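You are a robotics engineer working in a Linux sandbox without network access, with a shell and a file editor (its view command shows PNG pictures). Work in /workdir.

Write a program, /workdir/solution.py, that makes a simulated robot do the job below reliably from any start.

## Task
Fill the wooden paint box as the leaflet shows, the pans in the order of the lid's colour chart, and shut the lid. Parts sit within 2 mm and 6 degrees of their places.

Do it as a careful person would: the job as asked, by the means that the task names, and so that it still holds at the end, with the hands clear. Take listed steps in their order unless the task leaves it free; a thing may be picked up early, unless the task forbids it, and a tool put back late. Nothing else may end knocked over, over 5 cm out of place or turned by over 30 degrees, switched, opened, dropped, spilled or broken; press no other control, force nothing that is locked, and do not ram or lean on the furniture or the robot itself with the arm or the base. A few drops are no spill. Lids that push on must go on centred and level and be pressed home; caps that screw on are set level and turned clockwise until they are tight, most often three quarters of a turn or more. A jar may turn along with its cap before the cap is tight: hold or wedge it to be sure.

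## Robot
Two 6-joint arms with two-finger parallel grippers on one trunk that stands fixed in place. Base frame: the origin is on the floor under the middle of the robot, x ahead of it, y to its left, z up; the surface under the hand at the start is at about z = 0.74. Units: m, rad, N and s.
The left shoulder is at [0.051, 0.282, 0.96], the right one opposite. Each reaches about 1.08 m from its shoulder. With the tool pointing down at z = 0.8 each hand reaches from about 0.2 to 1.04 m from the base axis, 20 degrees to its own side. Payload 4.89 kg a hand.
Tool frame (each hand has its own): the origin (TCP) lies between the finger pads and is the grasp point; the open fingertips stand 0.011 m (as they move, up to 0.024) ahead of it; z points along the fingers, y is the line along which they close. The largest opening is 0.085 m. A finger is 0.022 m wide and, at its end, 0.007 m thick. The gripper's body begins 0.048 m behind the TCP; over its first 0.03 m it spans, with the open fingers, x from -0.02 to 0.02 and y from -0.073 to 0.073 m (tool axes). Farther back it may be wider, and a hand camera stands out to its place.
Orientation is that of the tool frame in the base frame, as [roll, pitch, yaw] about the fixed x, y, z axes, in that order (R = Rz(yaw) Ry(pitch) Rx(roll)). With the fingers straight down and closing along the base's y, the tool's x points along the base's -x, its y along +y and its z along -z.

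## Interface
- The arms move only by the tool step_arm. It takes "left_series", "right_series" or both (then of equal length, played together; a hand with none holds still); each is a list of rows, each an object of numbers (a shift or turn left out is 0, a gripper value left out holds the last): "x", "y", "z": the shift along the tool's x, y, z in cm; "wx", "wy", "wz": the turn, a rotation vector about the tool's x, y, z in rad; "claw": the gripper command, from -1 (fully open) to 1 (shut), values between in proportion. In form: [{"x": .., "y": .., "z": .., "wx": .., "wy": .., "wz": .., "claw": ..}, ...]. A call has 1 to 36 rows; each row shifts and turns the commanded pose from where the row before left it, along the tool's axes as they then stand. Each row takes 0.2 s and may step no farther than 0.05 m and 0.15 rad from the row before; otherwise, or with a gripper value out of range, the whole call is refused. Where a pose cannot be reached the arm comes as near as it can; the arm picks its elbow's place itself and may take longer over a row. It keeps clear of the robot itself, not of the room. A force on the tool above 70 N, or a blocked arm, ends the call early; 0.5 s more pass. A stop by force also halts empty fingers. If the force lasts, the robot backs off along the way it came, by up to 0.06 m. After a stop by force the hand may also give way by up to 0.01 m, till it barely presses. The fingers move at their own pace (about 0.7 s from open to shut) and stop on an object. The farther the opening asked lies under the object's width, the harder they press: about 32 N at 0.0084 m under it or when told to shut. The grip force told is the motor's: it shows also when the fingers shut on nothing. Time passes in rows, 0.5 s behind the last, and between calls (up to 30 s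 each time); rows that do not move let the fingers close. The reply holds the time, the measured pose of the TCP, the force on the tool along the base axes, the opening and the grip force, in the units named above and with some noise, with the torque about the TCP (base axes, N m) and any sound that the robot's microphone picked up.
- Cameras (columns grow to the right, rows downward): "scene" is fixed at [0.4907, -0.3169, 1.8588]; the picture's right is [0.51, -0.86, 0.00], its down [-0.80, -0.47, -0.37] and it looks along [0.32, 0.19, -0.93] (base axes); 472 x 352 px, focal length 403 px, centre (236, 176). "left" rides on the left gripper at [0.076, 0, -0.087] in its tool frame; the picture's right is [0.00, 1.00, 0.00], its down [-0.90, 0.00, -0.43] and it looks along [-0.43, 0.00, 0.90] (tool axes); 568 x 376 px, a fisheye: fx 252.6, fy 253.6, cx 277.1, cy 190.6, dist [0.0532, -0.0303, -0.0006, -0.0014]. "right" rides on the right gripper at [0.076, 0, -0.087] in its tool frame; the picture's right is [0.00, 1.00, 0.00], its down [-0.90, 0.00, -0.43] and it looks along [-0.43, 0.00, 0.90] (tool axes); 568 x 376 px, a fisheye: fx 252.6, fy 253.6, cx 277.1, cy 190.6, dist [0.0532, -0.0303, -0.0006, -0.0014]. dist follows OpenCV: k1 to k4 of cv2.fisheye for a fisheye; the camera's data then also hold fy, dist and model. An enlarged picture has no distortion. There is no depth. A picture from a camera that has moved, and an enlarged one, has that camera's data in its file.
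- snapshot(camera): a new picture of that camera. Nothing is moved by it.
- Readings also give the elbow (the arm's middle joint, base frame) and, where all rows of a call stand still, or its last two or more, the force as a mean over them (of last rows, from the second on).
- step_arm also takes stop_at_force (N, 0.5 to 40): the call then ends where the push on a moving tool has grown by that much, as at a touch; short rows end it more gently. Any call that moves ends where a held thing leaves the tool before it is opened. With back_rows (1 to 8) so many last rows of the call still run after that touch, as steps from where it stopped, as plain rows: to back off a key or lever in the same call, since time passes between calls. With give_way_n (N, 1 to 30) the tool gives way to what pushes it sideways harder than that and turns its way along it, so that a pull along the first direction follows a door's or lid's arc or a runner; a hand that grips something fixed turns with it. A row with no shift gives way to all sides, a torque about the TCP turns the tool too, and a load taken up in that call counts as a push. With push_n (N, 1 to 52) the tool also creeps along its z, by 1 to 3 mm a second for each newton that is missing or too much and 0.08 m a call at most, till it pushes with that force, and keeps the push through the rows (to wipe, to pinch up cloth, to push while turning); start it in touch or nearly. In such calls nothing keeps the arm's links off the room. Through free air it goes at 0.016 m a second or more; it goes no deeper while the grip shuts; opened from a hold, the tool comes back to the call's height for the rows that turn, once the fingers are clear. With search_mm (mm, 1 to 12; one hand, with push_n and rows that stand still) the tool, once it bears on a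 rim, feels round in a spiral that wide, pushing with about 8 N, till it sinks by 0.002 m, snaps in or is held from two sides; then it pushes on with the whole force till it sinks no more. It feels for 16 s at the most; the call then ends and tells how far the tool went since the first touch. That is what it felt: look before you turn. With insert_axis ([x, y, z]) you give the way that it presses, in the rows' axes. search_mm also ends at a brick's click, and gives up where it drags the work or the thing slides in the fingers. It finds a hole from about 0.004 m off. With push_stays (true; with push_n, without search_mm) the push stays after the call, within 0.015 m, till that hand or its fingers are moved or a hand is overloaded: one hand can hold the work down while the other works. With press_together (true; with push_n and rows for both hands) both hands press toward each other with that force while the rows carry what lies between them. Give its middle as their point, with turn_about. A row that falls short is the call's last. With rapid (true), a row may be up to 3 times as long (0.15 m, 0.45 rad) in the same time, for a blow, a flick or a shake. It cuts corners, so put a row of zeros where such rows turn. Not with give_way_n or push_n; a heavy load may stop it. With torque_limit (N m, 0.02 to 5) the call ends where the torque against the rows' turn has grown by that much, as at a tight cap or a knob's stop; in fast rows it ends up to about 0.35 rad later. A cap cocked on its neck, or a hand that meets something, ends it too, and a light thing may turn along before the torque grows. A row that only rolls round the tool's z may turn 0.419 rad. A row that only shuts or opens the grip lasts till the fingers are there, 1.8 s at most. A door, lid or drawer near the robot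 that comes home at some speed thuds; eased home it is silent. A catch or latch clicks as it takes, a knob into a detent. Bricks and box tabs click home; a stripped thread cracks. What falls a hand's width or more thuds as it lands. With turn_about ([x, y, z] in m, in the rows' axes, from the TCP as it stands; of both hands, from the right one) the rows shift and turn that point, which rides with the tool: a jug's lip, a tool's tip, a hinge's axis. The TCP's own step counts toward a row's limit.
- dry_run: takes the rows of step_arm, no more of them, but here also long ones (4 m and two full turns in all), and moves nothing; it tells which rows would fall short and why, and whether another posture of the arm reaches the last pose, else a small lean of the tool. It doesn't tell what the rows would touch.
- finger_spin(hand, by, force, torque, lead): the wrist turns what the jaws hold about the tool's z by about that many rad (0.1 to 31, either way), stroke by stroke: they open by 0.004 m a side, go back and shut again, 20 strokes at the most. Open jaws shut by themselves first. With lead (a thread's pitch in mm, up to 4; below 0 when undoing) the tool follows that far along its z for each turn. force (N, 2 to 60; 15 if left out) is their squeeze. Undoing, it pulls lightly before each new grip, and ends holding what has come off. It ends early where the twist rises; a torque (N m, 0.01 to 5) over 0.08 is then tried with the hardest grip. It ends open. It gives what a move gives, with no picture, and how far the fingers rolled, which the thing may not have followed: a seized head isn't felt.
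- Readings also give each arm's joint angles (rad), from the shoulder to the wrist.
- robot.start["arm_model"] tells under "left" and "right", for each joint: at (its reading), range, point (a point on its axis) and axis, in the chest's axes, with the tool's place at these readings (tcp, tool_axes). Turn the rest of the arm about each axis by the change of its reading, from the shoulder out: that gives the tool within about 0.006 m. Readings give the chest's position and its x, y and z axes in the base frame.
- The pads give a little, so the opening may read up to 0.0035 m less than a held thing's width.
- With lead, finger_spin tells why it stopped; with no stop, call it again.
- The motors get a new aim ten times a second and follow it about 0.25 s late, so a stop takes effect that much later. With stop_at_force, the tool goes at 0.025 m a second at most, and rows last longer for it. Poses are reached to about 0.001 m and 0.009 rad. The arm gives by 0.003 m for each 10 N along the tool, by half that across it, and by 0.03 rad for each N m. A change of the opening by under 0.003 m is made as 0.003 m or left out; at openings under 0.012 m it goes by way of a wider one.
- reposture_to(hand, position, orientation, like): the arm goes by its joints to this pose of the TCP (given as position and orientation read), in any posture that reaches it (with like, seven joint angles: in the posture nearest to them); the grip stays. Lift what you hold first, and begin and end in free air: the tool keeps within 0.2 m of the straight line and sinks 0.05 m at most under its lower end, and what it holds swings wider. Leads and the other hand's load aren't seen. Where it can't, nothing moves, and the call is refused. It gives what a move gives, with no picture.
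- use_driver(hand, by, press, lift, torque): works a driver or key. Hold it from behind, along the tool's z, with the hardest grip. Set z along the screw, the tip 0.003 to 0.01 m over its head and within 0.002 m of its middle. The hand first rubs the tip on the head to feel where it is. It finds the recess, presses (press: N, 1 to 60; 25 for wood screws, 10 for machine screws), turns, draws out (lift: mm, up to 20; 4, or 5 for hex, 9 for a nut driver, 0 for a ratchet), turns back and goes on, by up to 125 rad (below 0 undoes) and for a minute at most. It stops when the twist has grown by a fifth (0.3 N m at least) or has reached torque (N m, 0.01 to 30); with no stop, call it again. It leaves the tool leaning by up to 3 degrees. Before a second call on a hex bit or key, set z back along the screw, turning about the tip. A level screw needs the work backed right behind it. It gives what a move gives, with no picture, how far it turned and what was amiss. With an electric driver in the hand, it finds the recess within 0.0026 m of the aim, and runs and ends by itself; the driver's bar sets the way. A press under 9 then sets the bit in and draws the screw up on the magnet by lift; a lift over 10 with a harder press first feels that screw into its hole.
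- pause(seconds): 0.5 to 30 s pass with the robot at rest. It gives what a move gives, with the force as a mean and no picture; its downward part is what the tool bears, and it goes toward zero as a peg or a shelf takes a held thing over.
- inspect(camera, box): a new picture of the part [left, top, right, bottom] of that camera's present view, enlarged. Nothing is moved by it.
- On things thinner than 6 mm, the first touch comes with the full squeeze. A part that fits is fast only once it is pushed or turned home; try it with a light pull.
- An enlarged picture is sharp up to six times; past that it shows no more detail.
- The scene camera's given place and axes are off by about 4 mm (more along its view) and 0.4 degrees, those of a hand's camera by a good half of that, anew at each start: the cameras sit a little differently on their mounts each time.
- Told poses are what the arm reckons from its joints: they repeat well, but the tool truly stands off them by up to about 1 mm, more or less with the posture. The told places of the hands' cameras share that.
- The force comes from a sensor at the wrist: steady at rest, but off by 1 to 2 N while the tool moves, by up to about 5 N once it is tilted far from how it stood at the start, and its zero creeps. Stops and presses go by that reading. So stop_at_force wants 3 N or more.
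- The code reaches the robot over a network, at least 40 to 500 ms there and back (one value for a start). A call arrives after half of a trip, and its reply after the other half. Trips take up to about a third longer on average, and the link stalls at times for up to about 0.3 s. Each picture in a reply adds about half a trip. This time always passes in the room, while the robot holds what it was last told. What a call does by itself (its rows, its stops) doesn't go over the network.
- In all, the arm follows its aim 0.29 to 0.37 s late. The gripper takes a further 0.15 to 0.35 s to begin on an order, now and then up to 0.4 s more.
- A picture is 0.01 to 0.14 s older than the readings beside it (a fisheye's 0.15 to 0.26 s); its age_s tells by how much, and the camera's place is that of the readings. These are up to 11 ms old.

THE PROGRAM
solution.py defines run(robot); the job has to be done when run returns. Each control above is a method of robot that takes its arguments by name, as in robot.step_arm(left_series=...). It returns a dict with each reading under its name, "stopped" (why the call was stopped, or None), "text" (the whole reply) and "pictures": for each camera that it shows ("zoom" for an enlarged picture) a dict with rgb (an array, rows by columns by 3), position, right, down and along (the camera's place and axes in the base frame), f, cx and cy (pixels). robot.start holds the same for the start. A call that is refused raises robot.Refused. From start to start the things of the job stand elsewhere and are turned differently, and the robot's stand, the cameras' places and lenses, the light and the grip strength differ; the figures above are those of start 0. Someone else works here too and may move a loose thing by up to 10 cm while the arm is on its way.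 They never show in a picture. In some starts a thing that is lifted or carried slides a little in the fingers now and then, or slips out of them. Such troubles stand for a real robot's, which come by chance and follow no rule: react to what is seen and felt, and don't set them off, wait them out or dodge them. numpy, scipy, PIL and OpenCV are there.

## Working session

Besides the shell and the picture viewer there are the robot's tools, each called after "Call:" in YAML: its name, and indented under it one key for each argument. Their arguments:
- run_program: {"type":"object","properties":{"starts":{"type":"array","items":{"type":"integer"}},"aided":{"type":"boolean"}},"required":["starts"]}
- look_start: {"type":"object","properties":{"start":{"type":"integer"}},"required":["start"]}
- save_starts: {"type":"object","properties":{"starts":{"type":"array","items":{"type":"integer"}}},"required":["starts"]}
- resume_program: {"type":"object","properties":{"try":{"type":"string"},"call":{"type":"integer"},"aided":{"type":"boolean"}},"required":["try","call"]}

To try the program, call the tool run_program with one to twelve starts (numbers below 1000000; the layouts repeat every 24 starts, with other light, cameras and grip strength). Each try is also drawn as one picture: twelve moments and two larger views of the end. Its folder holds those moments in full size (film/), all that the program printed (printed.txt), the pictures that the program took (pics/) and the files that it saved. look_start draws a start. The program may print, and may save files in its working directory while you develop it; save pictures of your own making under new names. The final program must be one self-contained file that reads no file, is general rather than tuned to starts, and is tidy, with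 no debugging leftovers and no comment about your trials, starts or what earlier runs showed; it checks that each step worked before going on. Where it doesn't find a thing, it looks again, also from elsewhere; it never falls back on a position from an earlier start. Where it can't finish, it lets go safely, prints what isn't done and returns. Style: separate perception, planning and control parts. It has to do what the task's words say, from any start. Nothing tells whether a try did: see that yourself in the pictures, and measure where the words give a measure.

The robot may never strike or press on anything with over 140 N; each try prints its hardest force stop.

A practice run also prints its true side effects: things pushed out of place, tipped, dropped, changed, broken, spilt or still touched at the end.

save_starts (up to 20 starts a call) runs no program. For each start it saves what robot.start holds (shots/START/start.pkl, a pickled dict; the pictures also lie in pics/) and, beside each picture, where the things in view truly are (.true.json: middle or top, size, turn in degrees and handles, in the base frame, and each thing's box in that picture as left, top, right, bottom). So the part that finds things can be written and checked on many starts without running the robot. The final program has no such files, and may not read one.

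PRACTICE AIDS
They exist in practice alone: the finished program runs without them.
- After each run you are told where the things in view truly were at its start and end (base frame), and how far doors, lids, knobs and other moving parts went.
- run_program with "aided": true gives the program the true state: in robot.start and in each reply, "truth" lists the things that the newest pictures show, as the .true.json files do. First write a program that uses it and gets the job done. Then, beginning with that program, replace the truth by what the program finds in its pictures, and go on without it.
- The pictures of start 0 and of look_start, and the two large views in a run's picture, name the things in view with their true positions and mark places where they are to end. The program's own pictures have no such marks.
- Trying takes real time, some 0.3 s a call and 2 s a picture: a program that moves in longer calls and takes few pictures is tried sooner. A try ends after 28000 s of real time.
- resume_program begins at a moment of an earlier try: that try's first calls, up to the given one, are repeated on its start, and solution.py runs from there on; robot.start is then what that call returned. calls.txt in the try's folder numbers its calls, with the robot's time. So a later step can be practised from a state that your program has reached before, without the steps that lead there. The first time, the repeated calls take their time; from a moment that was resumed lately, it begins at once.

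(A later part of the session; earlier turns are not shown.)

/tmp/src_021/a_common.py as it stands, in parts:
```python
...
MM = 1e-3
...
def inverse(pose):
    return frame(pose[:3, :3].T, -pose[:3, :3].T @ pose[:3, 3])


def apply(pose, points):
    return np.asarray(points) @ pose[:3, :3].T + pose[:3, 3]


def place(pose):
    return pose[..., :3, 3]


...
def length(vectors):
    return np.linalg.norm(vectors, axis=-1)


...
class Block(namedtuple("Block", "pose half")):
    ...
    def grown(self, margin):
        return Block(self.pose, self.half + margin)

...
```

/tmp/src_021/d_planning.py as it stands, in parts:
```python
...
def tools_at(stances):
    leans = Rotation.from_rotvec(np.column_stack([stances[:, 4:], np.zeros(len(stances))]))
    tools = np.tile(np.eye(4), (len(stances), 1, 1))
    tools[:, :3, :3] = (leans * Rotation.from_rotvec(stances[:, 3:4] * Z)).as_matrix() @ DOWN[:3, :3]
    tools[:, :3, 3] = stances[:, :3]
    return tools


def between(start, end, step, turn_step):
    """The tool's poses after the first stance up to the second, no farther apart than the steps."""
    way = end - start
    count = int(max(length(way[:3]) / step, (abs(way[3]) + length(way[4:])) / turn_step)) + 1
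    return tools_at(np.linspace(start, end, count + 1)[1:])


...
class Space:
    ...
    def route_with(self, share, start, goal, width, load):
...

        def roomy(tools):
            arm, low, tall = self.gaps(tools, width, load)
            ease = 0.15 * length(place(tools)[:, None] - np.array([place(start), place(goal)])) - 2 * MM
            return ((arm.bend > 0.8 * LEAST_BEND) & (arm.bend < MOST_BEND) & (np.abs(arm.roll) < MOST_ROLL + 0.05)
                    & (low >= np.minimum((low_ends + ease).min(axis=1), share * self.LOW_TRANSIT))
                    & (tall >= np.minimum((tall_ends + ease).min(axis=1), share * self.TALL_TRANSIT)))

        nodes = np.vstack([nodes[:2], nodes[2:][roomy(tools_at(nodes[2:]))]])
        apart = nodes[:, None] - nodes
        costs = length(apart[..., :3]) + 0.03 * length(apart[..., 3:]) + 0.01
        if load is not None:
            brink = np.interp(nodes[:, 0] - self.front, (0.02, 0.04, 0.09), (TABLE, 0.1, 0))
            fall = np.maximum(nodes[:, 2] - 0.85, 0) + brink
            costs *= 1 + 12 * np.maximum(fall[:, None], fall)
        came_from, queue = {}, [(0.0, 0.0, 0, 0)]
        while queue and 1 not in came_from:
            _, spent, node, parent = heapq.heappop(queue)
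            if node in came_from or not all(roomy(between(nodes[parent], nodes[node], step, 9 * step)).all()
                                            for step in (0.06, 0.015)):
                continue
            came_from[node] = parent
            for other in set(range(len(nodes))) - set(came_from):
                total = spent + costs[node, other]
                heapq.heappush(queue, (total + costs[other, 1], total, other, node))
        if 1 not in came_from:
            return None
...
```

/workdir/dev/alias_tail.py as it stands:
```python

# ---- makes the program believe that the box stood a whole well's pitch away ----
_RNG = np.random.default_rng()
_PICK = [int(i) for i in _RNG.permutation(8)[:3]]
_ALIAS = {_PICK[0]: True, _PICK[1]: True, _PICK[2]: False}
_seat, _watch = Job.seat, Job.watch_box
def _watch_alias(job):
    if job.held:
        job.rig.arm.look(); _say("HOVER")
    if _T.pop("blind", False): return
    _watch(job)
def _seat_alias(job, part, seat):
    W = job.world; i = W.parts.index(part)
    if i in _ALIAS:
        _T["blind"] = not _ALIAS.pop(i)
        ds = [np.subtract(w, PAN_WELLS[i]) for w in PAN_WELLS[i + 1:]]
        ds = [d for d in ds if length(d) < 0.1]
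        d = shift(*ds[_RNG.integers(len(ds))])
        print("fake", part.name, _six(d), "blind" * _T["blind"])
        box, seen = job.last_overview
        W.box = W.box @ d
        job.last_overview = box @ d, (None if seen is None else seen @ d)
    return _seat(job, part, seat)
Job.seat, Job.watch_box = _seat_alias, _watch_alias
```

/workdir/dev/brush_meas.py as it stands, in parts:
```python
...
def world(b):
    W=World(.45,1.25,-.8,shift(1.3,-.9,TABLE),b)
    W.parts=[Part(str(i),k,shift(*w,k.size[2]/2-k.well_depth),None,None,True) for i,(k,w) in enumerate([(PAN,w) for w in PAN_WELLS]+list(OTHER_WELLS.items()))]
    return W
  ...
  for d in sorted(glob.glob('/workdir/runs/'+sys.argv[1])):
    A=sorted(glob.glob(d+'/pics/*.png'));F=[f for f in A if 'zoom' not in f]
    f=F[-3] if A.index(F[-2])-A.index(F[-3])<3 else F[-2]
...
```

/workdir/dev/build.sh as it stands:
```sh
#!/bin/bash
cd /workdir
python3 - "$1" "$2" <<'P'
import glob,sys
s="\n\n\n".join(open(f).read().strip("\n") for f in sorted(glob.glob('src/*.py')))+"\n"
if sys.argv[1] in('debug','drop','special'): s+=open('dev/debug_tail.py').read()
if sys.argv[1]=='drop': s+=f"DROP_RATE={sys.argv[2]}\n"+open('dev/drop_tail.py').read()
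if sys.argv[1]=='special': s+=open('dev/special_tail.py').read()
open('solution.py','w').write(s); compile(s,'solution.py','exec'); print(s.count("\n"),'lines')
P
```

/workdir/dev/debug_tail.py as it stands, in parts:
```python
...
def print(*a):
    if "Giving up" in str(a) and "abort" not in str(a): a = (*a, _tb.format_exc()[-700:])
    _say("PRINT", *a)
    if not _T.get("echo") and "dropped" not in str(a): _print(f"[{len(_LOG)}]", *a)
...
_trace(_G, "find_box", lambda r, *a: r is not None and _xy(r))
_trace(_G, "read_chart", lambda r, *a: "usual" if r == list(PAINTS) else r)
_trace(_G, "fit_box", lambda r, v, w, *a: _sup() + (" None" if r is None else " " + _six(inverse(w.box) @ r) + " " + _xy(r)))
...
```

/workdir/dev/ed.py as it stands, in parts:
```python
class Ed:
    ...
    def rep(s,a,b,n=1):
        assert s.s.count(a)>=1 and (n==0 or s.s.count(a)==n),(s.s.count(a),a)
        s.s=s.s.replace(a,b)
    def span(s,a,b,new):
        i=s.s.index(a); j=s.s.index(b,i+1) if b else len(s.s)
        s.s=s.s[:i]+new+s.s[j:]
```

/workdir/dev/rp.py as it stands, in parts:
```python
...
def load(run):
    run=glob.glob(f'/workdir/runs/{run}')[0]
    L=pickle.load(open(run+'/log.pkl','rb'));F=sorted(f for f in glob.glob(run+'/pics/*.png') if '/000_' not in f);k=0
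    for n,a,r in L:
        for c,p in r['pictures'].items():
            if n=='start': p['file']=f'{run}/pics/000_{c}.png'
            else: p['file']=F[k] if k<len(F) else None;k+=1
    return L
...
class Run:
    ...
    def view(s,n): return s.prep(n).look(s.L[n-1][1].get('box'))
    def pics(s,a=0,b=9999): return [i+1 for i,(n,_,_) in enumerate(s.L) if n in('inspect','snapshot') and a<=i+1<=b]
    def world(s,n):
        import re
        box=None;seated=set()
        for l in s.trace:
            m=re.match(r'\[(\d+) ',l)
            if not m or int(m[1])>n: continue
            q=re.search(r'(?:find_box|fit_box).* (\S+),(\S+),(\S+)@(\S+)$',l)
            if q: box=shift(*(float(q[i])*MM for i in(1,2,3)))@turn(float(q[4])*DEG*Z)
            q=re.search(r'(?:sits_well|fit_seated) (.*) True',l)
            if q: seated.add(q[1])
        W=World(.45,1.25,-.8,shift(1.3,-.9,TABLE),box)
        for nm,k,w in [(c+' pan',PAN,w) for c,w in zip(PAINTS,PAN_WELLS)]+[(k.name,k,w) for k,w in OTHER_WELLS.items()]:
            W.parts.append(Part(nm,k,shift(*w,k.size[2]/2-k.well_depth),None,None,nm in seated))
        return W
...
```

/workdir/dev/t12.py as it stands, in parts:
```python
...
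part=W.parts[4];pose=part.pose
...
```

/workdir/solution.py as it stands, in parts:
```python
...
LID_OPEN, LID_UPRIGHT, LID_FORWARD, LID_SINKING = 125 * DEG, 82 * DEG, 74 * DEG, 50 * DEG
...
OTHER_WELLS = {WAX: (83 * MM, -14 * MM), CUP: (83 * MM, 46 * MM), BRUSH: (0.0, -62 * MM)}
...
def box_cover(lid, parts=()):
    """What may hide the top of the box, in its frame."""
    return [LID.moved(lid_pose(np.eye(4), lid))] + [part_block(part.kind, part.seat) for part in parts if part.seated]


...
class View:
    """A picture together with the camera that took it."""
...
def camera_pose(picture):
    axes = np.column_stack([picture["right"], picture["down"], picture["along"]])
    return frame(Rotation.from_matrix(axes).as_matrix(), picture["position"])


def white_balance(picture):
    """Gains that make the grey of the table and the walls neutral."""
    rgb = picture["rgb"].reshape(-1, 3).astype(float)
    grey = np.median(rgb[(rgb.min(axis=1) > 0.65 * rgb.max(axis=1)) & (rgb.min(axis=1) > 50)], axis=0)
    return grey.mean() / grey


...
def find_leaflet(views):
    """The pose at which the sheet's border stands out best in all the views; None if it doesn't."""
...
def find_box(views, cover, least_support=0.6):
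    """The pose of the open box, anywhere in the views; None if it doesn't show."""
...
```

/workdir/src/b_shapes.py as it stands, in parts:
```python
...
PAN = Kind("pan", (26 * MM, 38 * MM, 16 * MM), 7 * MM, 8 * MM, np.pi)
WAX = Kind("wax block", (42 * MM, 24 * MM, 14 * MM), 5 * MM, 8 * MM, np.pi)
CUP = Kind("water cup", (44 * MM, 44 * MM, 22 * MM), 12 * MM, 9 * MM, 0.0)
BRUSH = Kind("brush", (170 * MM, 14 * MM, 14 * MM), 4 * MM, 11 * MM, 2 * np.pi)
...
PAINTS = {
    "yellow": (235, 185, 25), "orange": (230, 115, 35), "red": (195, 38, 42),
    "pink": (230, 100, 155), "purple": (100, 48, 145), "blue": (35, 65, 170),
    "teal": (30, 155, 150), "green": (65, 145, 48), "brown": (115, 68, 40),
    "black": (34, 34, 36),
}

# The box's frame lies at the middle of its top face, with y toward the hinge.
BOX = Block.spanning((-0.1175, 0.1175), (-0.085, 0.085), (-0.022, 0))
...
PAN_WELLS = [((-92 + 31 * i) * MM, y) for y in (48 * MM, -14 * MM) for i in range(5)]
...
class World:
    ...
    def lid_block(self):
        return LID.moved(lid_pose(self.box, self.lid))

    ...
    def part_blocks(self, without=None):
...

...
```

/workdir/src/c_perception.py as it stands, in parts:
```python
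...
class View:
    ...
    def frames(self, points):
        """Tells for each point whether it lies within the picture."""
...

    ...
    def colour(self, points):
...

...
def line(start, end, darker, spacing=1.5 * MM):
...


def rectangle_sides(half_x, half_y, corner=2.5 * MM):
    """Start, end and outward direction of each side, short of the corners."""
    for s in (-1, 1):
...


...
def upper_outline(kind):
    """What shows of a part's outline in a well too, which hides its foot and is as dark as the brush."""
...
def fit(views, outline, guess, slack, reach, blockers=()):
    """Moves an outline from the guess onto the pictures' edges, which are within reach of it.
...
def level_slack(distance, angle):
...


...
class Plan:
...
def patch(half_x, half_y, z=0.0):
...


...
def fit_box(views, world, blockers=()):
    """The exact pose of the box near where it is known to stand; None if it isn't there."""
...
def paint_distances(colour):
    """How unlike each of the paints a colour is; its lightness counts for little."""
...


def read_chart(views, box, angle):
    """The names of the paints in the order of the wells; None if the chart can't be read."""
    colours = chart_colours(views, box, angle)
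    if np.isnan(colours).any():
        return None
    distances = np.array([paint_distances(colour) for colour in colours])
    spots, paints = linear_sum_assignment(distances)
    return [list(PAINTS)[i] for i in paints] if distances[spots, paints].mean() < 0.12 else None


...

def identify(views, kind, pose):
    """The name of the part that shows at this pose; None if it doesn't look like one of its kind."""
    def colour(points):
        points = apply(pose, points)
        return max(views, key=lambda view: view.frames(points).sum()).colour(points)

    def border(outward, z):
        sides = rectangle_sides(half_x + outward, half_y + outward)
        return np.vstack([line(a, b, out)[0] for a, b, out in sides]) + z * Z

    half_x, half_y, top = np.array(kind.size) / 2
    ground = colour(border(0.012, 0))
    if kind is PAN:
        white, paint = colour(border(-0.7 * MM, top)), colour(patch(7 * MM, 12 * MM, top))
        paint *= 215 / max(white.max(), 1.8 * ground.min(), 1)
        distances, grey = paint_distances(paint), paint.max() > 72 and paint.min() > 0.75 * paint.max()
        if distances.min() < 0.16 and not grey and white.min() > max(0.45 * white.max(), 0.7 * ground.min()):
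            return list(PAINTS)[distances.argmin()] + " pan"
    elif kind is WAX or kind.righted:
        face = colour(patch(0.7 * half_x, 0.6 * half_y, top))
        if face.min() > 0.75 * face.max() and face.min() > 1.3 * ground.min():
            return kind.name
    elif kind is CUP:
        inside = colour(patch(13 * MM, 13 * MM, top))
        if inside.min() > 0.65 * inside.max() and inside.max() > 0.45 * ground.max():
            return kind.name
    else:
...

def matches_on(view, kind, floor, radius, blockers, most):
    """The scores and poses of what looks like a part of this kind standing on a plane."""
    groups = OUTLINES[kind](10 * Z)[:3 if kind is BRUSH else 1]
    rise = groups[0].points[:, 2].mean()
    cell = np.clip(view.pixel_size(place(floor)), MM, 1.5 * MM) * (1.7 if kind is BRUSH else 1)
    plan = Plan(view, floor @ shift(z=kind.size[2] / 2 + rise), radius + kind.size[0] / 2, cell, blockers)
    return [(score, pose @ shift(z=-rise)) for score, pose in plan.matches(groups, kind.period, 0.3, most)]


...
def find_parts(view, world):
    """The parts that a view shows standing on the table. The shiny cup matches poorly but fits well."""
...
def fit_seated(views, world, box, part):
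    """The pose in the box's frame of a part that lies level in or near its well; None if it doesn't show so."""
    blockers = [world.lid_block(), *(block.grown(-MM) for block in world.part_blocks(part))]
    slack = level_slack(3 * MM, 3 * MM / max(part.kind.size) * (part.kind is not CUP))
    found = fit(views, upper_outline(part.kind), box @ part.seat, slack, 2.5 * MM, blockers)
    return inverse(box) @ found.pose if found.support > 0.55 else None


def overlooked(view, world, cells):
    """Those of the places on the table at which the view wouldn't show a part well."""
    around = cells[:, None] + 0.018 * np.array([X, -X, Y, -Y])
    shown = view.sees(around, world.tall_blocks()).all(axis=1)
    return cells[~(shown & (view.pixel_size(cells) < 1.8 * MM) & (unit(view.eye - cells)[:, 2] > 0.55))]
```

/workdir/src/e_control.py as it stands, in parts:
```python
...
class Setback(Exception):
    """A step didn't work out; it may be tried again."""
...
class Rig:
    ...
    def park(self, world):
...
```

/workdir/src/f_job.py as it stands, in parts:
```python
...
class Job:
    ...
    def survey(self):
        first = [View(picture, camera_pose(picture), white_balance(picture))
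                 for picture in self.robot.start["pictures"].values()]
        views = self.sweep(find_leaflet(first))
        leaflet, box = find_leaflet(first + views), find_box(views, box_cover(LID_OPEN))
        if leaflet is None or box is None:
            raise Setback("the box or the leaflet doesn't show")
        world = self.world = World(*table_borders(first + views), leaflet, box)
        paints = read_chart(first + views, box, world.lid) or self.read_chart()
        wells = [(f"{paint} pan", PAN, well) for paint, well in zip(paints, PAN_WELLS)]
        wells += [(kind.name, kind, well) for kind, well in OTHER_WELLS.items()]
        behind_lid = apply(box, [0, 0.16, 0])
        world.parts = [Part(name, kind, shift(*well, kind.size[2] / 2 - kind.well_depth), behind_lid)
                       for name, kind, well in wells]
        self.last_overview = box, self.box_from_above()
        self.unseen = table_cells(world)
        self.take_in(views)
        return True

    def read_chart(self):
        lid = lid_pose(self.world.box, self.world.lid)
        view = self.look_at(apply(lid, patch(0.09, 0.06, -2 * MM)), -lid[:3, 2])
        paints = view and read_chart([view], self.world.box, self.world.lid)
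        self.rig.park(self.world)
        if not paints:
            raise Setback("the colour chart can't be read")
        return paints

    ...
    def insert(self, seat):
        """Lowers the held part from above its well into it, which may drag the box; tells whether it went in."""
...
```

View /workdir/view/m.png

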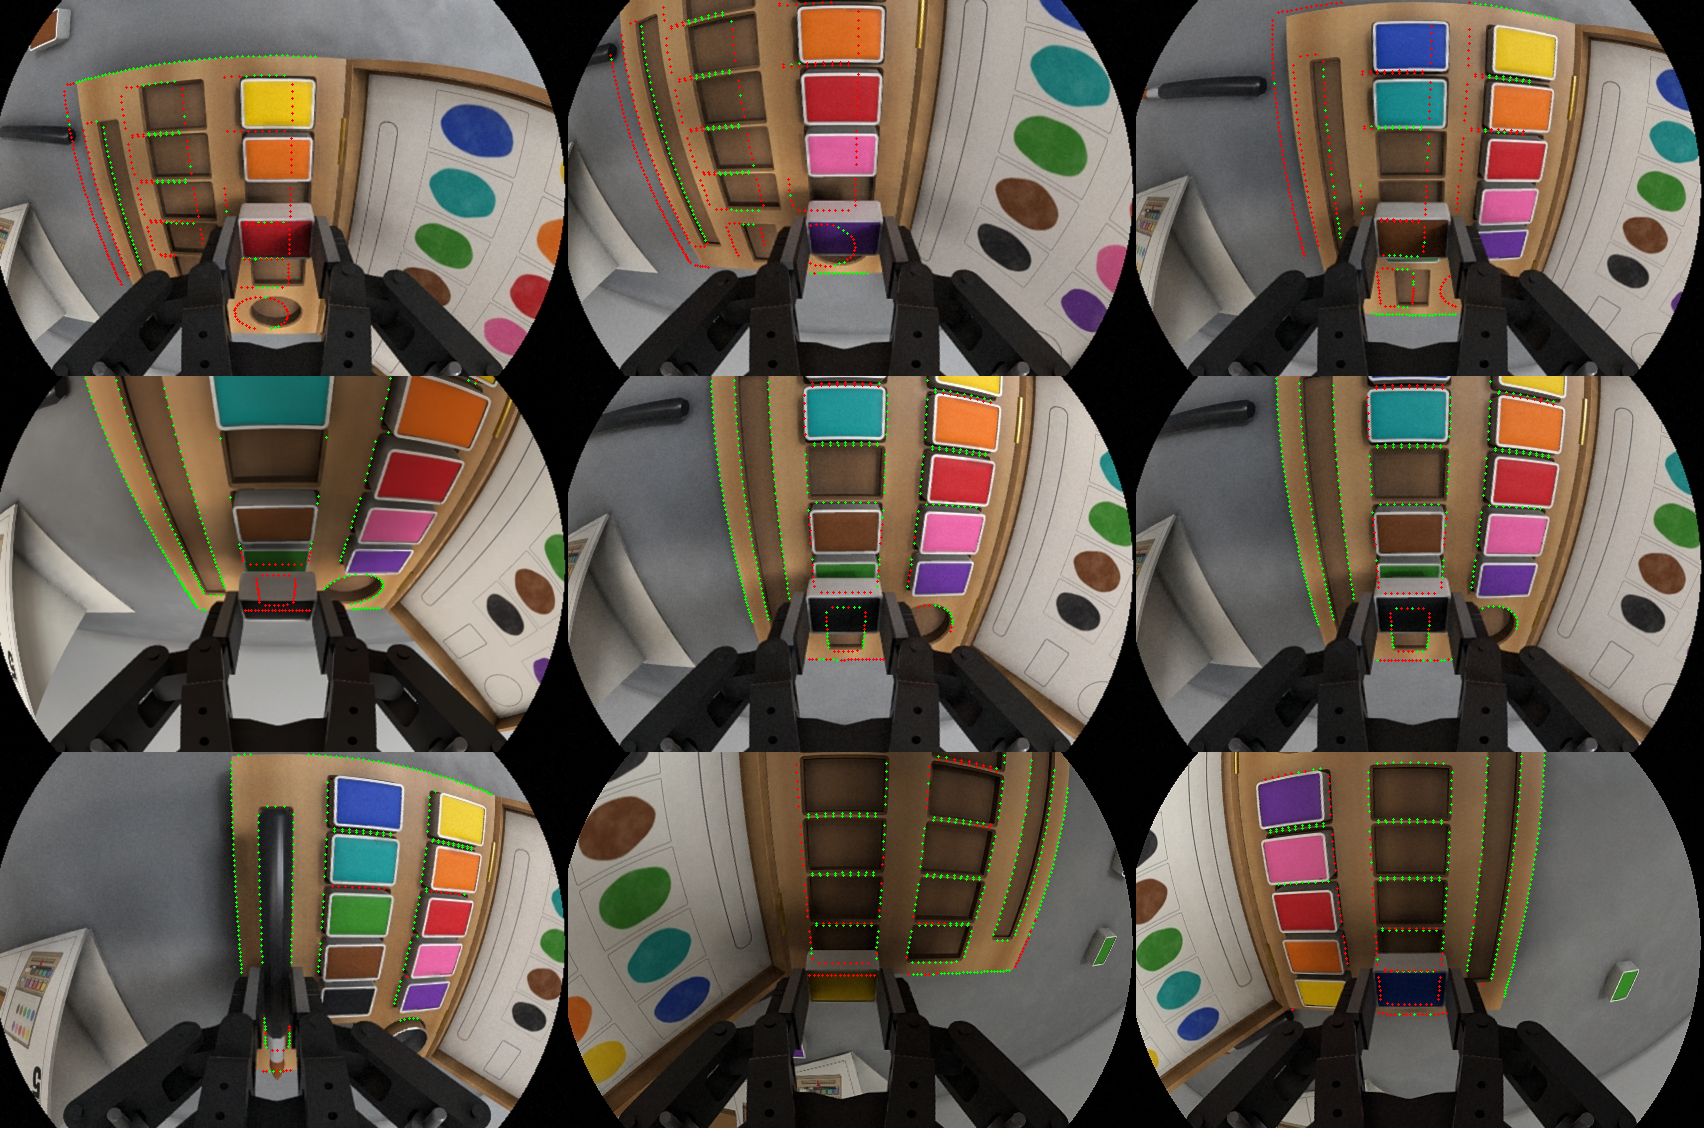

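```bash
cd /workdir; export OMP_NUM_THREADS=1 OPENBLAS_NUM_THREADS=1; sed -i 's/(?:find_box|fit_box)\.\* /(?:fit_box).* /; s/            if q: box=shift/            if box is None and not q: q=re.search(r"find_box (\\S+),(\\S+),(\\S+)@(\\S+)$",l)\n            if q: box=shift/' dev/rp.py; cat > dev/t14.py <<'P'
import sys,re,collections; sys.path.insert(0,'/workdir/dev')
from brush_meas import *
def fs(views, world, box, part):
    blockers = [world.lid_block(), *(block.grown(-MM) for block in world.part_blocks(part))]
    slack = level_slack(3 * MM, 3 * MM / max(part.kind.size) * (part.kind is not CUP))
    return fit(views, upper_outline(part.kind), box @ part.seat, slack, 2.5 * MM, blockers)
out=[]
for d in sorted(glob.glob('runs/019_*')+glob.glob('runs/020_*')+glob.glob('runs/022_*')+glob.glob('runs/023_*')):
    try: R=Run(os.path.basename(d))
    except Exception as e: print(d,e);continue
    seen=set()
    for k,l in enumerate(R.trace):
        m=re.match(r'\[(\d+) .*fit_seated (.*) True',l)
        if not m: continue
        n=int(m[1]);W=R.world(n);part=next(p for p in W.parts if p.name==m[2]);close=R.L[n-1][0]=='inspect'
        try: vs=[R.view(n-1),R.view(n)] if close and part.kind is BRUSH else [R.view(n)]
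        except Exception: continue
        f=fs(vs,W,W.box,part);out.append((d,n,close,part.name,True,f.support,f.shown,identify(vs,part.kind,f.pose)))
        if close:
            for q in W.parts:
                if not q.seated:
                    f=fs(vs,W,W.box,q)
                    if f.shown>.7: out.append((d,n,close,q.name,False,f.support,f.shown,identify(vs,q.kind,f.pose)))
    W=R.world(31)
    for n in R.pics(0,29):
        v=R.view(n)
        if v.fisheye is not None and length(v.eye-place(W.box))<.36:
            b=fit_box([v],W)
            if b is None: continue
            for q in W.parts:
                f=fs([v],W,b,q)
                if f.shown>.7: out.append((d,n,False,q.name,False,f.support,f.shown,identify([v],q.kind,f.pose)))
pickle.dump(out,open('/tmp/t14.pkl','wb'))
for there in (True,False):
  for close in (True,False):
    for k in ('pan','wax','cup','brush'):
        S=[o for o in out if o[4]==there and o[2]==close and k in o[3]]
        if S: print('there' if there else 'empty','close' if close else 'wide',k,len(S),np.percentile([o[5] for o in S],[0,2,10,50,90,98,100]),'ident',sum(o[7]==o[3] for o in S),'both',sum(o[7]==o[3] and o[5]>.55 for o in S))
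print([o for o in out if o[4] and o[7]!=o[3]][:25])
P
python dev/t14.py
```

```text
there close pan 350 [0.967 0.992 1.    1.    1.    1.    1.   ] ident 350 both 350
there close wax 34 [1. 1. 1. 1. 1. 1. 1.] ident 34 both 34
there close cup 35 [0.624 0.675 0.728 0.843 0.942 0.968 0.968] ident 25 both 25
there close brush 35 [0.664 0.698 0.777 0.902 0.946 0.958 0.964] ident 35 both 35
there wide pan 350 [0.667 0.852 0.984 1.    1.    1.    1.   ] ident 350 both 350
there wide wax 35 [1. 1. 1. 1. 1. 1. 1.] ident 35 both 35
there wide cup 35 [0.839 0.839 0.874 0.935 0.974 0.989 0.989] ident 35 both 35
there wide brush 35 [0.78  0.794 0.863 0.94  0.985 0.99  0.99 ] ident 35 both 35
empty close pan 532 [0.074 0.238 0.32  0.574 0.795 0.815 0.984] ident 74 both 47
empty close wax 51 [0.27  0.286 0.429 0.54  0.667 0.908 1.   ] ident 1 both 1
empty close cup 96 [0.153 0.163 0.214 0.304 0.443 0.497 0.525] ident 2 both 0
empty wide pan 597 [0.259 0.361 0.491 0.639 0.685 0.731 0.848] ident 40 both 37
empty wide wax 63 [0.263 0.304 0.4   0.737 0.916 1.    1.   ] ident 0 both 0
empty wide cup 81 [0.404 0.411 0.425 0.5   0.604 0.687 0.718] ident 0 both 0
empty wide brush 53 [0.144 0.145 0.19  0.23  0.308 0.32  0.42 ] ident 0 both 0
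[('runs/019_start123', 236, True, 'water cup', True, np.float64(0.7311827956989247), 1.0, None), ('runs/019_start124', 226, True, 'water cup', True, np.float64(0.8764044943820225), 1.0, None), ('runs/019_start138', 248, True, 'water cup', True, np.float64(0.7362637362637363), 1.0, None), ('runs/019_start143', 238, True, 'water cup', True, np.float64(0.7816091954022989), 1.0, None), ('runs/020_start122', 205, True, 'water cup', True, np.float64(0.7777777777777778), 1.0, None), ('runs/022_start1010', 229, True, 'water cup', True, np.float64(0.8651685393258427), 1.0, None), ('runs/022_start1012', 270, True, 'water cup', True, np.float64(0.8888888888888888), 1.0, None), ('runs/022_start1016', 234, True, 'water cup', True, np.float64(0.7912087912087912), 1.0, None), ('runs/023_start124', 255, True, 'water cup', True, np.float64(0.8764044943820225), 1.0, None), ('runs/023_start135', 256, True, 'water cup', True, np.float64(0.6236559139784946), 1.0, None)]
```

```bash
cd /workdir; export OMP_NUM_THREADS=1 OPENBLAS_NUM_THREADS=1; cat > dev/t15.py <<'P'
import sys,re,collections; sys.path.insert(0,'/workdir/dev')
from brush_meas import *
out=pickle.load(open('/tmp/t14.pkl','rb'))
print(collections.Counter(o[3] for o in out if not o[4] and o[7]==o[3] and o[5]>.55))
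print([(o[0][-8:],o[1],o[3],round(o[5],2),round(o[6],2)) for o in out if o[4] and 'pan' in o[3] and o[5]<.93])
print([(o[0][-8:],o[1],o[3],round(o[5],2)) for o in out if not o[4] and o[7]==o[3] and o[5]>.8])
Rs={};S=collections.defaultdict(list)
for o in out:
    if 'pan' in o[3] and o[7]==o[3]:
        R=Rs.get(o[0]) or Rs.setdefault(o[0],Run(os.path.basename(o[0])))
        W=R.world(max(o[1],31));v=R.view(o[1]);p=next(p for p in W.parts if p.name==o[3])
        b=W.box if o[1]>31 else fit_box([v],W)
        q=fit_seated([v],W,b,p)
        if q is None: continue
        hx,hy,top=np.array(PAN.size)/2
        w=v.colour(apply(b@q,np.vstack([line(a,c,out_)[0] for a,c,out_ in rectangle_sides(hx-.7*MM,hy-.7*MM)])+top*Z));pa=v.colour(apply(b@q,patch(.007,.012,top)))
        S[o[4],o[2]].append((w.min()/w.max(),w.min()/(pa.min()+3)))
for k,s in S.items(): print(k,len(s),np.percentile(s,[0,2,50,98,100],axis=0).T)
P
python dev/t15.py
```

```text
Counter({'brown pan': 84, 'wax block': 1})
[('start123', 254, 'black pan', np.float64(0.85), 1.0), ('start122', 223, 'red pan', np.float64(0.92), 1.0), ('start122', 223, 'black pan', np.float64(0.85), 1.0), ('start128', 221, 'red pan', np.float64(0.89), 1.0), ('start128', 221, 'purple pan', np.float64(0.81), 1.0), ('start128', 221, 'teal pan', np.float64(0.87), 1.0), ('start128', 221, 'green pan', np.float64(0.89), 1.0), ('start128', 221, 'brown pan', np.float64(0.7), 1.0), ('start128', 221, 'black pan', np.float64(0.68), 1.0), ('start129', 226, 'yellow pan', np.float64(0.8), 0.66), ('start131', 296, 'purple pan', np.float64(0.93), 1.0), ('start131', 296, 'black pan', np.float64(0.67), 1.0), ('start132', 245, 'yellow pan', np.float64(0.69), 1.0), ('start132', 245, 'red pan', np.float64(0.93), 1.0), ('start136', 221, 'yellow pan', np.float64(0.86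), 0.6), ('start136', 221, 'red pan', np.float64(0.88), 1.0), ('start139', 241, 'yellow pan', np.float64(0.78), 1.0)]
[('start120', 171, 'brown pan', np.float64(0.9)), ('start121', 165, 'brown pan', np.float64(0.8)), ('start130', 165, 'brown pan', np.float64(0.84)), ('start127', 148, 'brown pan', np.float64(0.8)), ('tart1009', 264, 'wax block', np.float64(1.0)), ('tart1016', 139, 'brown pan', np.float64(0.98)), ('tart1019', 227, 'brown pan', np.float64(0.8))]
(True, True) 350 [[ 0.845  0.874  0.973  0.996  0.999]
 [ 1.92   2.164  6.14  19.639 37.758]]
(False, True) 47 [[0.451 0.464 0.528 0.636 0.666]
 [0.791 0.823 0.974 2.039 2.601]]
(True, False) 350 [[ 0.62   0.667  0.877  0.963  0.985]
 [ 1.482  1.595  3.318  5.386 15.045]]
(False, False) 37 [[0.453 0.475 0.539 0.575 0.584]
 [0.955 0.989 1.061 1.188 1.188]]
```

```bash
cd /workdir; export OMP_NUM_THREADS=1 OPENBLAS_NUM_THREADS=1; python - <<'P'
import sys; sys.path.insert(0,'dev')
from ed import Ed
with Ed('src/c_perception.py') as e:
    e.span('''        white, paint = colour(border(-0.7 * MM, top))''','''    elif kind is WAX or kind.righted''','''        return pan_name(colour(patch(7 * MM, 12 * MM, top)), colour(border(-0.7 * MM, top)), ground)
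''')
    e.rep('    elif kind is WAX or kind.righted','    if kind is WAX or kind.righted')
    e.rep('''def identify(views, kind, pose):''','''def pan_name(middle, rim, ground):
    """The name of the pan that shows these colours, or None. An empty well is brown too, but has no light rim."""
    paint = middle * 215 / max(rim.max(), 1.8 * ground.min(), 1)
    distances = paint_distances(paint)
    name, grey = list(PAINTS)[distances.argmin()], paint.max() > 72 and paint.min() > 0.75 * paint.max()
    rimmed = rim.min() > max(0.45 * rim.max(), 0.7 * ground.min(), 1.7 * middle.min() * (name == "brown"))
    return f"{name} pan" if distances.min() < 0.16 and rimmed and not grey else None


def identify(views, kind, pose):''')
    e.rep('''    """The pose in the box's frame of a part that lies level in or near its well; None if it doesn't show so."""
''','''    """The pose in the box's frame of a part that lies level in or near its well; None if it doesn't show so.

    The cup mirrors the colours around it, so it is known by its outline alone.
    """
''')
    e.rep('''    return inverse(box) @ found.pose if found.support > 0.55 else None
''','''    alike = part.kind is CUP or identify(views, part.kind, found.pose) == part.name
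    return inverse(box) @ found.pose if found.support > 0.55 and alike else None
''')
with Ed('src/d_planning.py') as e:
    e.rep('''        nodes = np.vstack([nodes[:2], nodes[2:][roomy(tools_at(nodes[2:]))]])
''','''        def joined(one, other):
            return all(roomy(between(nodes[one], nodes[other], step, 9 * step)).all() for step in (0.06, 0.015))

        nodes = np.vstack([nodes[:2], nodes[2:][roomy(tools_at(nodes[2:]))]])
''')
    e.span('''            if node in came_from or not all(''','''                continue
            came_from''','''            if node in came_from or node and not joined(parent, node):
''')
P
python dev/t12.py; python dev/t14.py | cut -c1-200 | head -16
```

```text
(871.6 -15.7 762.3 | 0.0 0.0 19.6)
0.4520000000000001 1.2440000000000002 -0.6959999999999997
left 1.309986432386383 (1.6 -0.0 23.4 | -179.8 0.0 7.9)
(626.0 4.0 748.0 | 0.0 0.0 139.6)
[0.14  1.593] [2.426 0.272] [0.021 0.031] [0.04 0.04] [ 0.877 -0.03   0.816 -2.799  0.034 -0.079] [ 0.625  0.005  0.801 -0.706 -0.057 -0.066]
False
[0.375, 1.396, 0.0, 0.131, 1.588, 1.632, -2.426]
there close pan 350 [0.967 0.992 1.    1.    1.    1.    1.   ] ident 350 both 350
there close wax 34 [1. 1. 1. 1. 1. 1. 1.] ident 34 both 34
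there close cup 35 [0.624 0.675 0.728 0.843 0.942 0.968 0.968] ident 25 both 25
there close brush 35 [0.664 0.698 0.777 0.902 0.946 0.958 0.964] ident 35 both 35
there wide pan 350 [0.667 0.852 0.984 1.    1.    1.    1.   ] ident 350 both 350
there wide wax 35 [1. 1. 1. 1. 1. 1. 1.] ident 35 both 35
there wide cup 35 [0.839 0.839 0.874 0.935 0.974 0.989 0.989] ident 35 both 35
there wide brush 35 [0.78  0.794 0.863 0.94  0.985 0.99  0.99 ] ident 35 both 35
empty close pan 532 [0.074 0.238 0.32  0.574 0.795 0.815 0.984] ident 5 both 4
empty close wax 51 [0.27  0.286 0.429 0.54  0.667 0.908 1.   ] ident 1 both 1
empty close cup 96 [0.153 0.163 0.214 0.304 0.443 0.497 0.525] ident 2 both 0
empty wide pan 597 [0.259 0.361 0.491 0.639 0.685 0.731 0.848] ident 0 both 0
empty wide wax 63 [0.263 0.304 0.4   0.737 0.916 1.    1.   ] ident 0 both 0
empty wide cup 81 [0.404 0.411 0.425 0.5   0.604 0.687 0.718] ident 0 both 0
empty wide brush 53 [0.144 0.145 0.19  0.23  0.308 0.32  0.42 ] ident 0 both 0
[('runs/019_start123', 236, True, 'water cup', True, np.float64(0.7311827956989247), 1.0, None), ('runs/019_start124', 226, True, 'water cup', True, np.float64(0.8764044943820225), 1.0, None), ('runs/
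```

```bash
cd /workdir; export OMP_NUM_THREADS=1 OPENBLAS_NUM_THREADS=1; cat > dev/t16.py <<'P'
import sys,re,collections; sys.path.insert(0,'/workdir/dev')
from brush_meas import *
def VB(f):
    p=json.load(open(f[:-3]+'json'));p['rgb']=np.array(Image.open(f).convert('RGB'))
    s={'rgb':np.array(Image.open(os.path.dirname(f)+'/000_'+f.split('_')[-1]).convert('RGB'))}
    return View(p,camera_pose(p),white_balance(s))
import rp
M=[]
old=rp.pan_name
def spy(m,r,g):
    d=np.sort(paint_distances(m*215/max(r.max(),1.8*g.min(),1)));n=old(m,r,g);M.append((n,d[0],d[1]-d[0],r.min()/r.max(),r.min()/g.min(),r.min()/m.min(),(m*215/max(r.max(),1.8*g.min(),1)).max()));return n
rp.pan_name=spy
for d in sorted(glob.glob('runs/02[145]_*')):
    A=sorted(glob.glob(d+'/pics/*.png'));F=[f for f in A if 'zoom' not in f]
    f=F[-3] if A.index(F[-2])-A.index(F[-3])<3 else F[-2]
    v=VB(f);W=world(None);b=find_box([v],box_cover(LID_OPEN,W.parts),0.4)
    for p,n in zip(W.parts,[c+' pan' for c in PAINTS]+[k.name for k in OTHER_WELLS]): p.name=n
    if b is None: print(d,'none');continue
    W.box=b;b=fit_box([v],W)
    bad=[p.name for p in W.parts if b is None or fit_seated([v],W,b,p) is None]
    if bad: print(d,bad)
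for n in sorted({m[0] for m in M if m[0]}):
    a=np.array([m[1:] for m in M if m[0]==n]);print(n,len(a),'dist max %.3f margin min %.3f white %.2f vs ground %.2f vs paint %.2f paintmax %.0f'%(a[:,0].max(),*a[:,1:5].min(axis=0),a[:,5].max()))
P
python dev/t16.py; dev/build.sh debug; sed -i 's/        job.rig.arm.look(); _say("HOVER")/        _say("HOVER")/' dev/alias_tail.py; cat dev/alias_tail.py >> solution.py
```

```text
runs/025_start2027 ['yellow pan', 'orange pan', 'red pan', 'pink pan', 'purple pan', 'blue pan', 'teal pan', 'green pan', 'brown pan', 'black pan', 'wax block', 'water cup', 'brush']
black pan 35 dist max 0.071 margin min 0.156 white 0.88 vs ground 1.69 vs paint 3.16 paintmax 67
blue pan 35 dist max 0.090 margin min 0.098 white 0.84 vs ground 1.41 vs paint 2.75 paintmax 210
brown pan 35 dist max 0.055 margin min 0.095 white 0.85 vs ground 1.58 vs paint 2.70 paintmax 161
green pan 35 dist max 0.048 margin min 0.236 white 0.84 vs ground 1.45 vs paint 2.41 paintmax 176
orange pan 35 dist max 0.076 margin min 0.015 white 0.69 vs ground 1.58 vs paint 2.83 paintmax 244
pink pan 35 dist max 0.057 margin min 0.120 white 0.80 vs ground 1.74 vs paint 1.55 paintmax 242
purple pan 35 dist max 0.050 margin min 0.143 white 0.89 vs ground 1.73 vs paint 2.51 paintmax 187
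red pan 35 dist max 0.109 margin min 0.050 white 0.74 vs ground 1.52 vs paint 2.79 paintmax 217
teal pan 35 dist max 0.058 margin min 0.198 white 0.81 vs ground 1.32 vs paint 2.89 paintmax 193
yellow pan 35 dist max 0.108 margin min 0.041 white 0.60 vs ground 1.44 vs paint 2.35 paintmax 244
2306 lines
```

```bash
cd /workdir; export OMP_NUM_THREADS=1 OPENBLAS_NUM_THREADS=1; python - <<'P'
import sys; sys.path.insert(0,'dev')
from ed import Ed
with Ed('src/c_perception.py') as e:
    e.span('def pan_name(','def matches_on(','''def colour_at(views, pose, points):
    points = apply(pose, points)
    return max(views, key=lambda view: view.frames(points).sum()).colour(points)


def border(kind, outward, z):
    sides = rectangle_sides(kind.size[0] / 2 + outward, kind.size[1] / 2 + outward)
    return np.vstack([line(a, b, out)[0] for a, b, out in sides]) + z * Z


def pan_colours(views, pose):
    """The colours that show where a pan at this pose has its paint and its rim."""
    top = PAN.size[2] / 2
    return [colour_at(views, pose, points) for points in (patch(7 * MM, 12 * MM, top), border(PAN, -0.7 * MM, top))]


def bare_wood(middle, rim):
    """Tells an empty well from a pan: it is brown, and has no light rim."""
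    return middle[0] > middle[1] > 1.1 * middle[2] and rim.min() < 1.5 * middle.min()


def identify(views, kind, pose):
    """The name of the part that shows at this pose; None if it doesn't look like one of its kind."""
    colour = functools.partial(colour_at, views, pose)
    half_x, half_y, top = np.array(kind.size) / 2
    ground = colour(border(kind, 0.012, 0))
    if kind is PAN:
        middle, rim = pan_colours(views, pose)
        paint = middle * 215 / max(rim.max(), 1.8 * ground.min(), 1)
        distances, grey = paint_distances(paint), paint.max() > 72 and paint.min() > 0.75 * paint.max()
        rimmed = rim.min() > max(0.45 * rim.max(), 0.7 * ground.min()) and not bare_wood(middle, rim)
        if distances.min() < 0.16 and rimmed and not grey:
            return PAN_NAMES[distances.argmin()]
    elif kind is WAX or kind.righted:
        face = colour(patch(0.7 * half_x, 0.6 * half_y, top))
        if face.min() > 0.75 * face.max() and face.min() > 1.3 * ground.min():
            return kind.name
    elif kind is CUP:
        inside = colour(patch(13 * MM, 13 * MM, top))
        if inside.min() > 0.65 * inside.max() and inside.max() > 0.45 * ground.max():
            return kind.name
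    else:
        handle, ferrule, hair = (colour((patch(along, across, 3) + x * X) * MM)
                                 for x, along, across in ((0, 25, 5), (46, 8, 3.5), (67, 4, 2)))
        if hair[0] > 1.6 * hair[2] and ferrule.min() > 1.3 * handle.min() and handle[0] < 1.3 * handle[2] + 6:
            return kind.name
    return None


def has_own_colour(views, part, pose):
    """Tells a pan or the wax block, whose outlines are much like their wells', from what else may show there."""
    if part.kind is not PAN:
        return part.kind is not WAX or identify(views, WAX, pose) is not None
    middle, rim = pan_colours(views, pose)
    distances = paint_distances(middle * 215 / max(rim.max(), 1))
    return distances[PAN_NAMES.index(part.name)] < distances.min() + 0.06 and not bare_wood(middle, rim)


''')
    e.rep('''    """The pose in the box's frame of a part that lies level in or near its well; None if it doesn't show so.

    The cup mirrors the colours around it, so it is known by its outline alone.
    """
''','''    """The pose in the box's frame of a part that lies level in or near its well; None if it doesn't show so."""
''')
    e.span('''    alike = part.kind is CUP or identify''','''

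def overlooked''','''    return inverse(box) @ found.pose if found.support > 0.55 and has_own_colour(views, part, found.pose) else None
''')
    e.rep('''    """The names of the paints in the order of the wells; None''','''    """The names of the pans in the order of the wells; None''')
    e.rep('[list(PAINTS)[i] for i in paints]','[PAN_NAMES[i] for i in paints]')
with Ed('src/b_shapes.py') as e:
    e.rep('''    "black": (34, 34, 36),
}
''','''    "black": (34, 34, 36),
}
PAN_NAMES = [f"{paint} pan" for paint in PAINTS]
''')
with Ed('src/f_job.py') as e:
    e.rep('''        paints = read_chart(first + views, box, world.lid) or self.read_chart()
        wells = [(f"{paint} pan", PAN, well) for paint, well in zip(paints, PAN_WELLS)]''','''        pans = read_chart(first + views, box, world.lid) or self.read_chart()
        wells = [(name, PAN, well) for name, well in zip(pans, PAN_WELLS)]''')
    e.rep('''        paints = view and read_chart([view], self.world.box, self.world.lid)
        self.rig.park(self.world)
        if not paints:
            raise Setback("the colour chart can't be read")
        return paints''','''        pans = view and read_chart([view], self.world.box, self.world.lid)
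        self.rig.park(self.world)
        if not pans:
            raise Setback("the colour chart can't be read")
        return pans''')
P
sed -i 's/r == list(PAINTS)/r == PAN_NAMES/' dev/debug_tail.py
cat > dev/t16.py <<'P'
import sys,re,collections; sys.path.insert(0,'/workdir/dev')
from brush_meas import *
def VB(f):
    p=json.load(open(f[:-3]+'json'));p['rgb']=np.array(Image.open(f).convert('RGB'))
    s={'rgb':np.array(Image.open(os.path.dirname(f)+'/000_'+f.split('_')[-1]).convert('RGB'))}
    return View(p,camera_pose(p),white_balance(s))
import rp
M=[];N=[]
def stat(vs,p,pose):
    m,r=pan_colours(vs,pose);d=paint_distances(m*215/r.max());i=PAN_NAMES.index(p.name)
    M.append((p.name,np.delete(d,i).min()-d[i],r.min()/m.min(),m[1]/m[2] if m[0]>m[1] else 0))
for d in sorted(glob.glob('runs/02[145]_*')):
    if d.endswith('2027'): continue
    A=sorted(glob.glob(d+'/pics/*.png'));F=[f for f in A if 'zoom' not in f]
    f=F[-3] if A.index(F[-2])-A.index(F[-3])<3 else F[-2]
    v=VB(f);W=world(None);b=find_box([v],box_cover(LID_OPEN,W.parts),0.4)
    for p,n in zip(W.parts,PAN_NAMES+[k.name for k in OTHER_WELLS]): p.name=n
    W.box=b;b=fit_box([v],W)
    for p in W.parts:
        q=fit_seated([v],W,b,p)
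        if q is None: print(d,p.name)
        elif p.kind is PAN: stat([v],p,b@q)
Rs={};fp=fn=0
for o in pickle.load(open('/tmp/t14.pkl','rb')):
    R=Rs.get(o[0]) or Rs.setdefault(o[0],Run(os.path.basename(o[0])))
    if o[3]=='brush' or o[5]<.5: continue
    W=R.world(max(o[1],31));v=R.view(o[1]);p=next(p for p in W.parts if p.name==o[3])
    b=W.box if o[1]>31 else fit_box([v],W)
    q=fit_seated([v],W,b,p)
    if (q is not None)!=o[4]: N.append((o[3],o[4],o[2]))
    if o[4] and q is not None and p.kind is PAN: stat([v],p,b@q)
print(collections.Counter(N))
for n in PAN_NAMES:
    a=np.array([m[1:] for m in M if m[0]==n]);print(n,len(a),'margin min %.3f rim/paint %.2f g/b max %.2f'%(*a[:,:2].min(axis=0),a[:,2].max()))
B=[]
old=rp.bare_wood;rp.bare_wood=lambda m,r:False
for d,R in list(Rs.items())[::2]:
    W=R.world(31)
    for n in R.pics(0,29):
        v=R.view(n)
        if v.fisheye is None: continue
        for s in find_parts(v,W):
            if s.kind is PAN:
                m,r=pan_colours([v],s.pose)
                if m[0]>m[1]>1.1*m[2]: B.append((round(float(r.min()/m.min()),2),s.name,round(float(s.quality)),d[-3:],n))
print(len(B),sorted(B)[:12])
P
python dev/t16.py
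```

```text
Counter({('water cup', False, False): 32, ('brown pan', False, True): 5, ('wax block', False, True): 1})
yellow pan 105 margin min 0.041 rim/paint 2.35 g/b max 131.82
orange pan 105 margin min 0.015 rim/paint 2.63 g/b max 8.66
red pan 105 margin min 0.050 rim/paint 2.75 g/b max 0.94
pink pan 105 margin min 0.108 rim/paint 1.52 g/b max 0.67
purple pan 105 margin min 0.143 rim/paint 2.51 g/b max 0.44
blue pan 105 margin min 0.100 rim/paint 2.75 g/b max 0.00
teal pan 105 margin min 0.196 rim/paint 2.89 g/b max 0.00
green pan 105 margin min 0.220 rim/paint 2.41 g/b max 0.00
brown pan 105 margin min 0.052 rim/paint 2.70 g/b max 2.35
black pan 105 margin min 0.153 rim/paint 3.16 g/b max 1.03
219 [(1.1, 'black pan', 160, '123', 27), (1.12, 'black pan', 233, '130', 25), (1.13, 'black pan', 174, '011', 27), (1.15, 'brown pan', 123, '009', 21), (1.16, 'black pan', 82, '138', 27), (1.16, 'brown pan', 135, '121', 21), (1.18, 'black pan', 81, '138', 27), (1.19, 'black pan', 80, '133', 27), (1.19, 'black pan', 108, '123', 21), (1.2, 'black pan', 142, '016', 21), (1.21, 'black pan', 134, '011', 27), (1.22, 'black pan', 150, '123', 23)]
```

```bash
cd /workdir; export OMP_NUM_THREADS=1 OPENBLAS_NUM_THREADS=1; cat > dev/t17.py <<'P'
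import sys,re,collections; sys.path.insert(0,'/workdir/dev')
from brush_meas import *
import rp
B=[];rp.bare_wood=lambda m,r:False
for d in sorted(glob.glob('runs/019_*')+glob.glob('runs/020_*')):
    R=Run(os.path.basename(d));W=R.world(31)
    vs=[R.view(n) for n in R.pics(0,29) if R.L[n-1][0]=='snapshot']
    W.leaflet=find_leaflet([View(p,camera_pose(p),white_balance(p)) for p in R.f.start['pictures'].values()]+vs)
    for v in vs:
        for s in find_parts(v,W):
            if s.kind is PAN:
                m,r=pan_colours([v],s.pose)
                if m[0]>m[1]>1.1*m[2]: B.append((round(float(r.min()/m.min()),2),s.name,round(float(s.quality)),d[-3:],place(s.pose)[:2].round(2).tolist()))
print(len(B),*sorted(B)[:12],sep='\n')
P
python dev/t17.py; dev/build.sh debug; cat dev/alias_tail.py >> solution.py
```

```text
276
(2.26, 'brown pan', 237, '127', [0.62, -0.12])
(2.29, 'brown pan', 219, '134', [0.63, -0.16])
(2.31, 'brown pan', 195, '125', [0.61, 0.04])
(2.31, 'yellow pan', 147, '129', [0.6, -0.0])
(2.36, 'brown pan', 242, '132', [0.7, -0.17])
(2.42, 'yellow pan', 124, '136', [0.75, -0.04])
(2.43, 'yellow pan', 159, '136', [0.75, -0.04])
(2.45, 'brown pan', 255, '128', [0.71, -0.3])
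(2.47, 'orange pan', 97, '125', [0.69, -0.16])
(2.5, 'orange pan', 89, '125', [0.69, -0.16])
(2.51, 'brown pan', 94, '132', [0.7, -0.17])
(2.53, 'orange pan', 97, '134', [0.73, -0.2])
2322 lines
```

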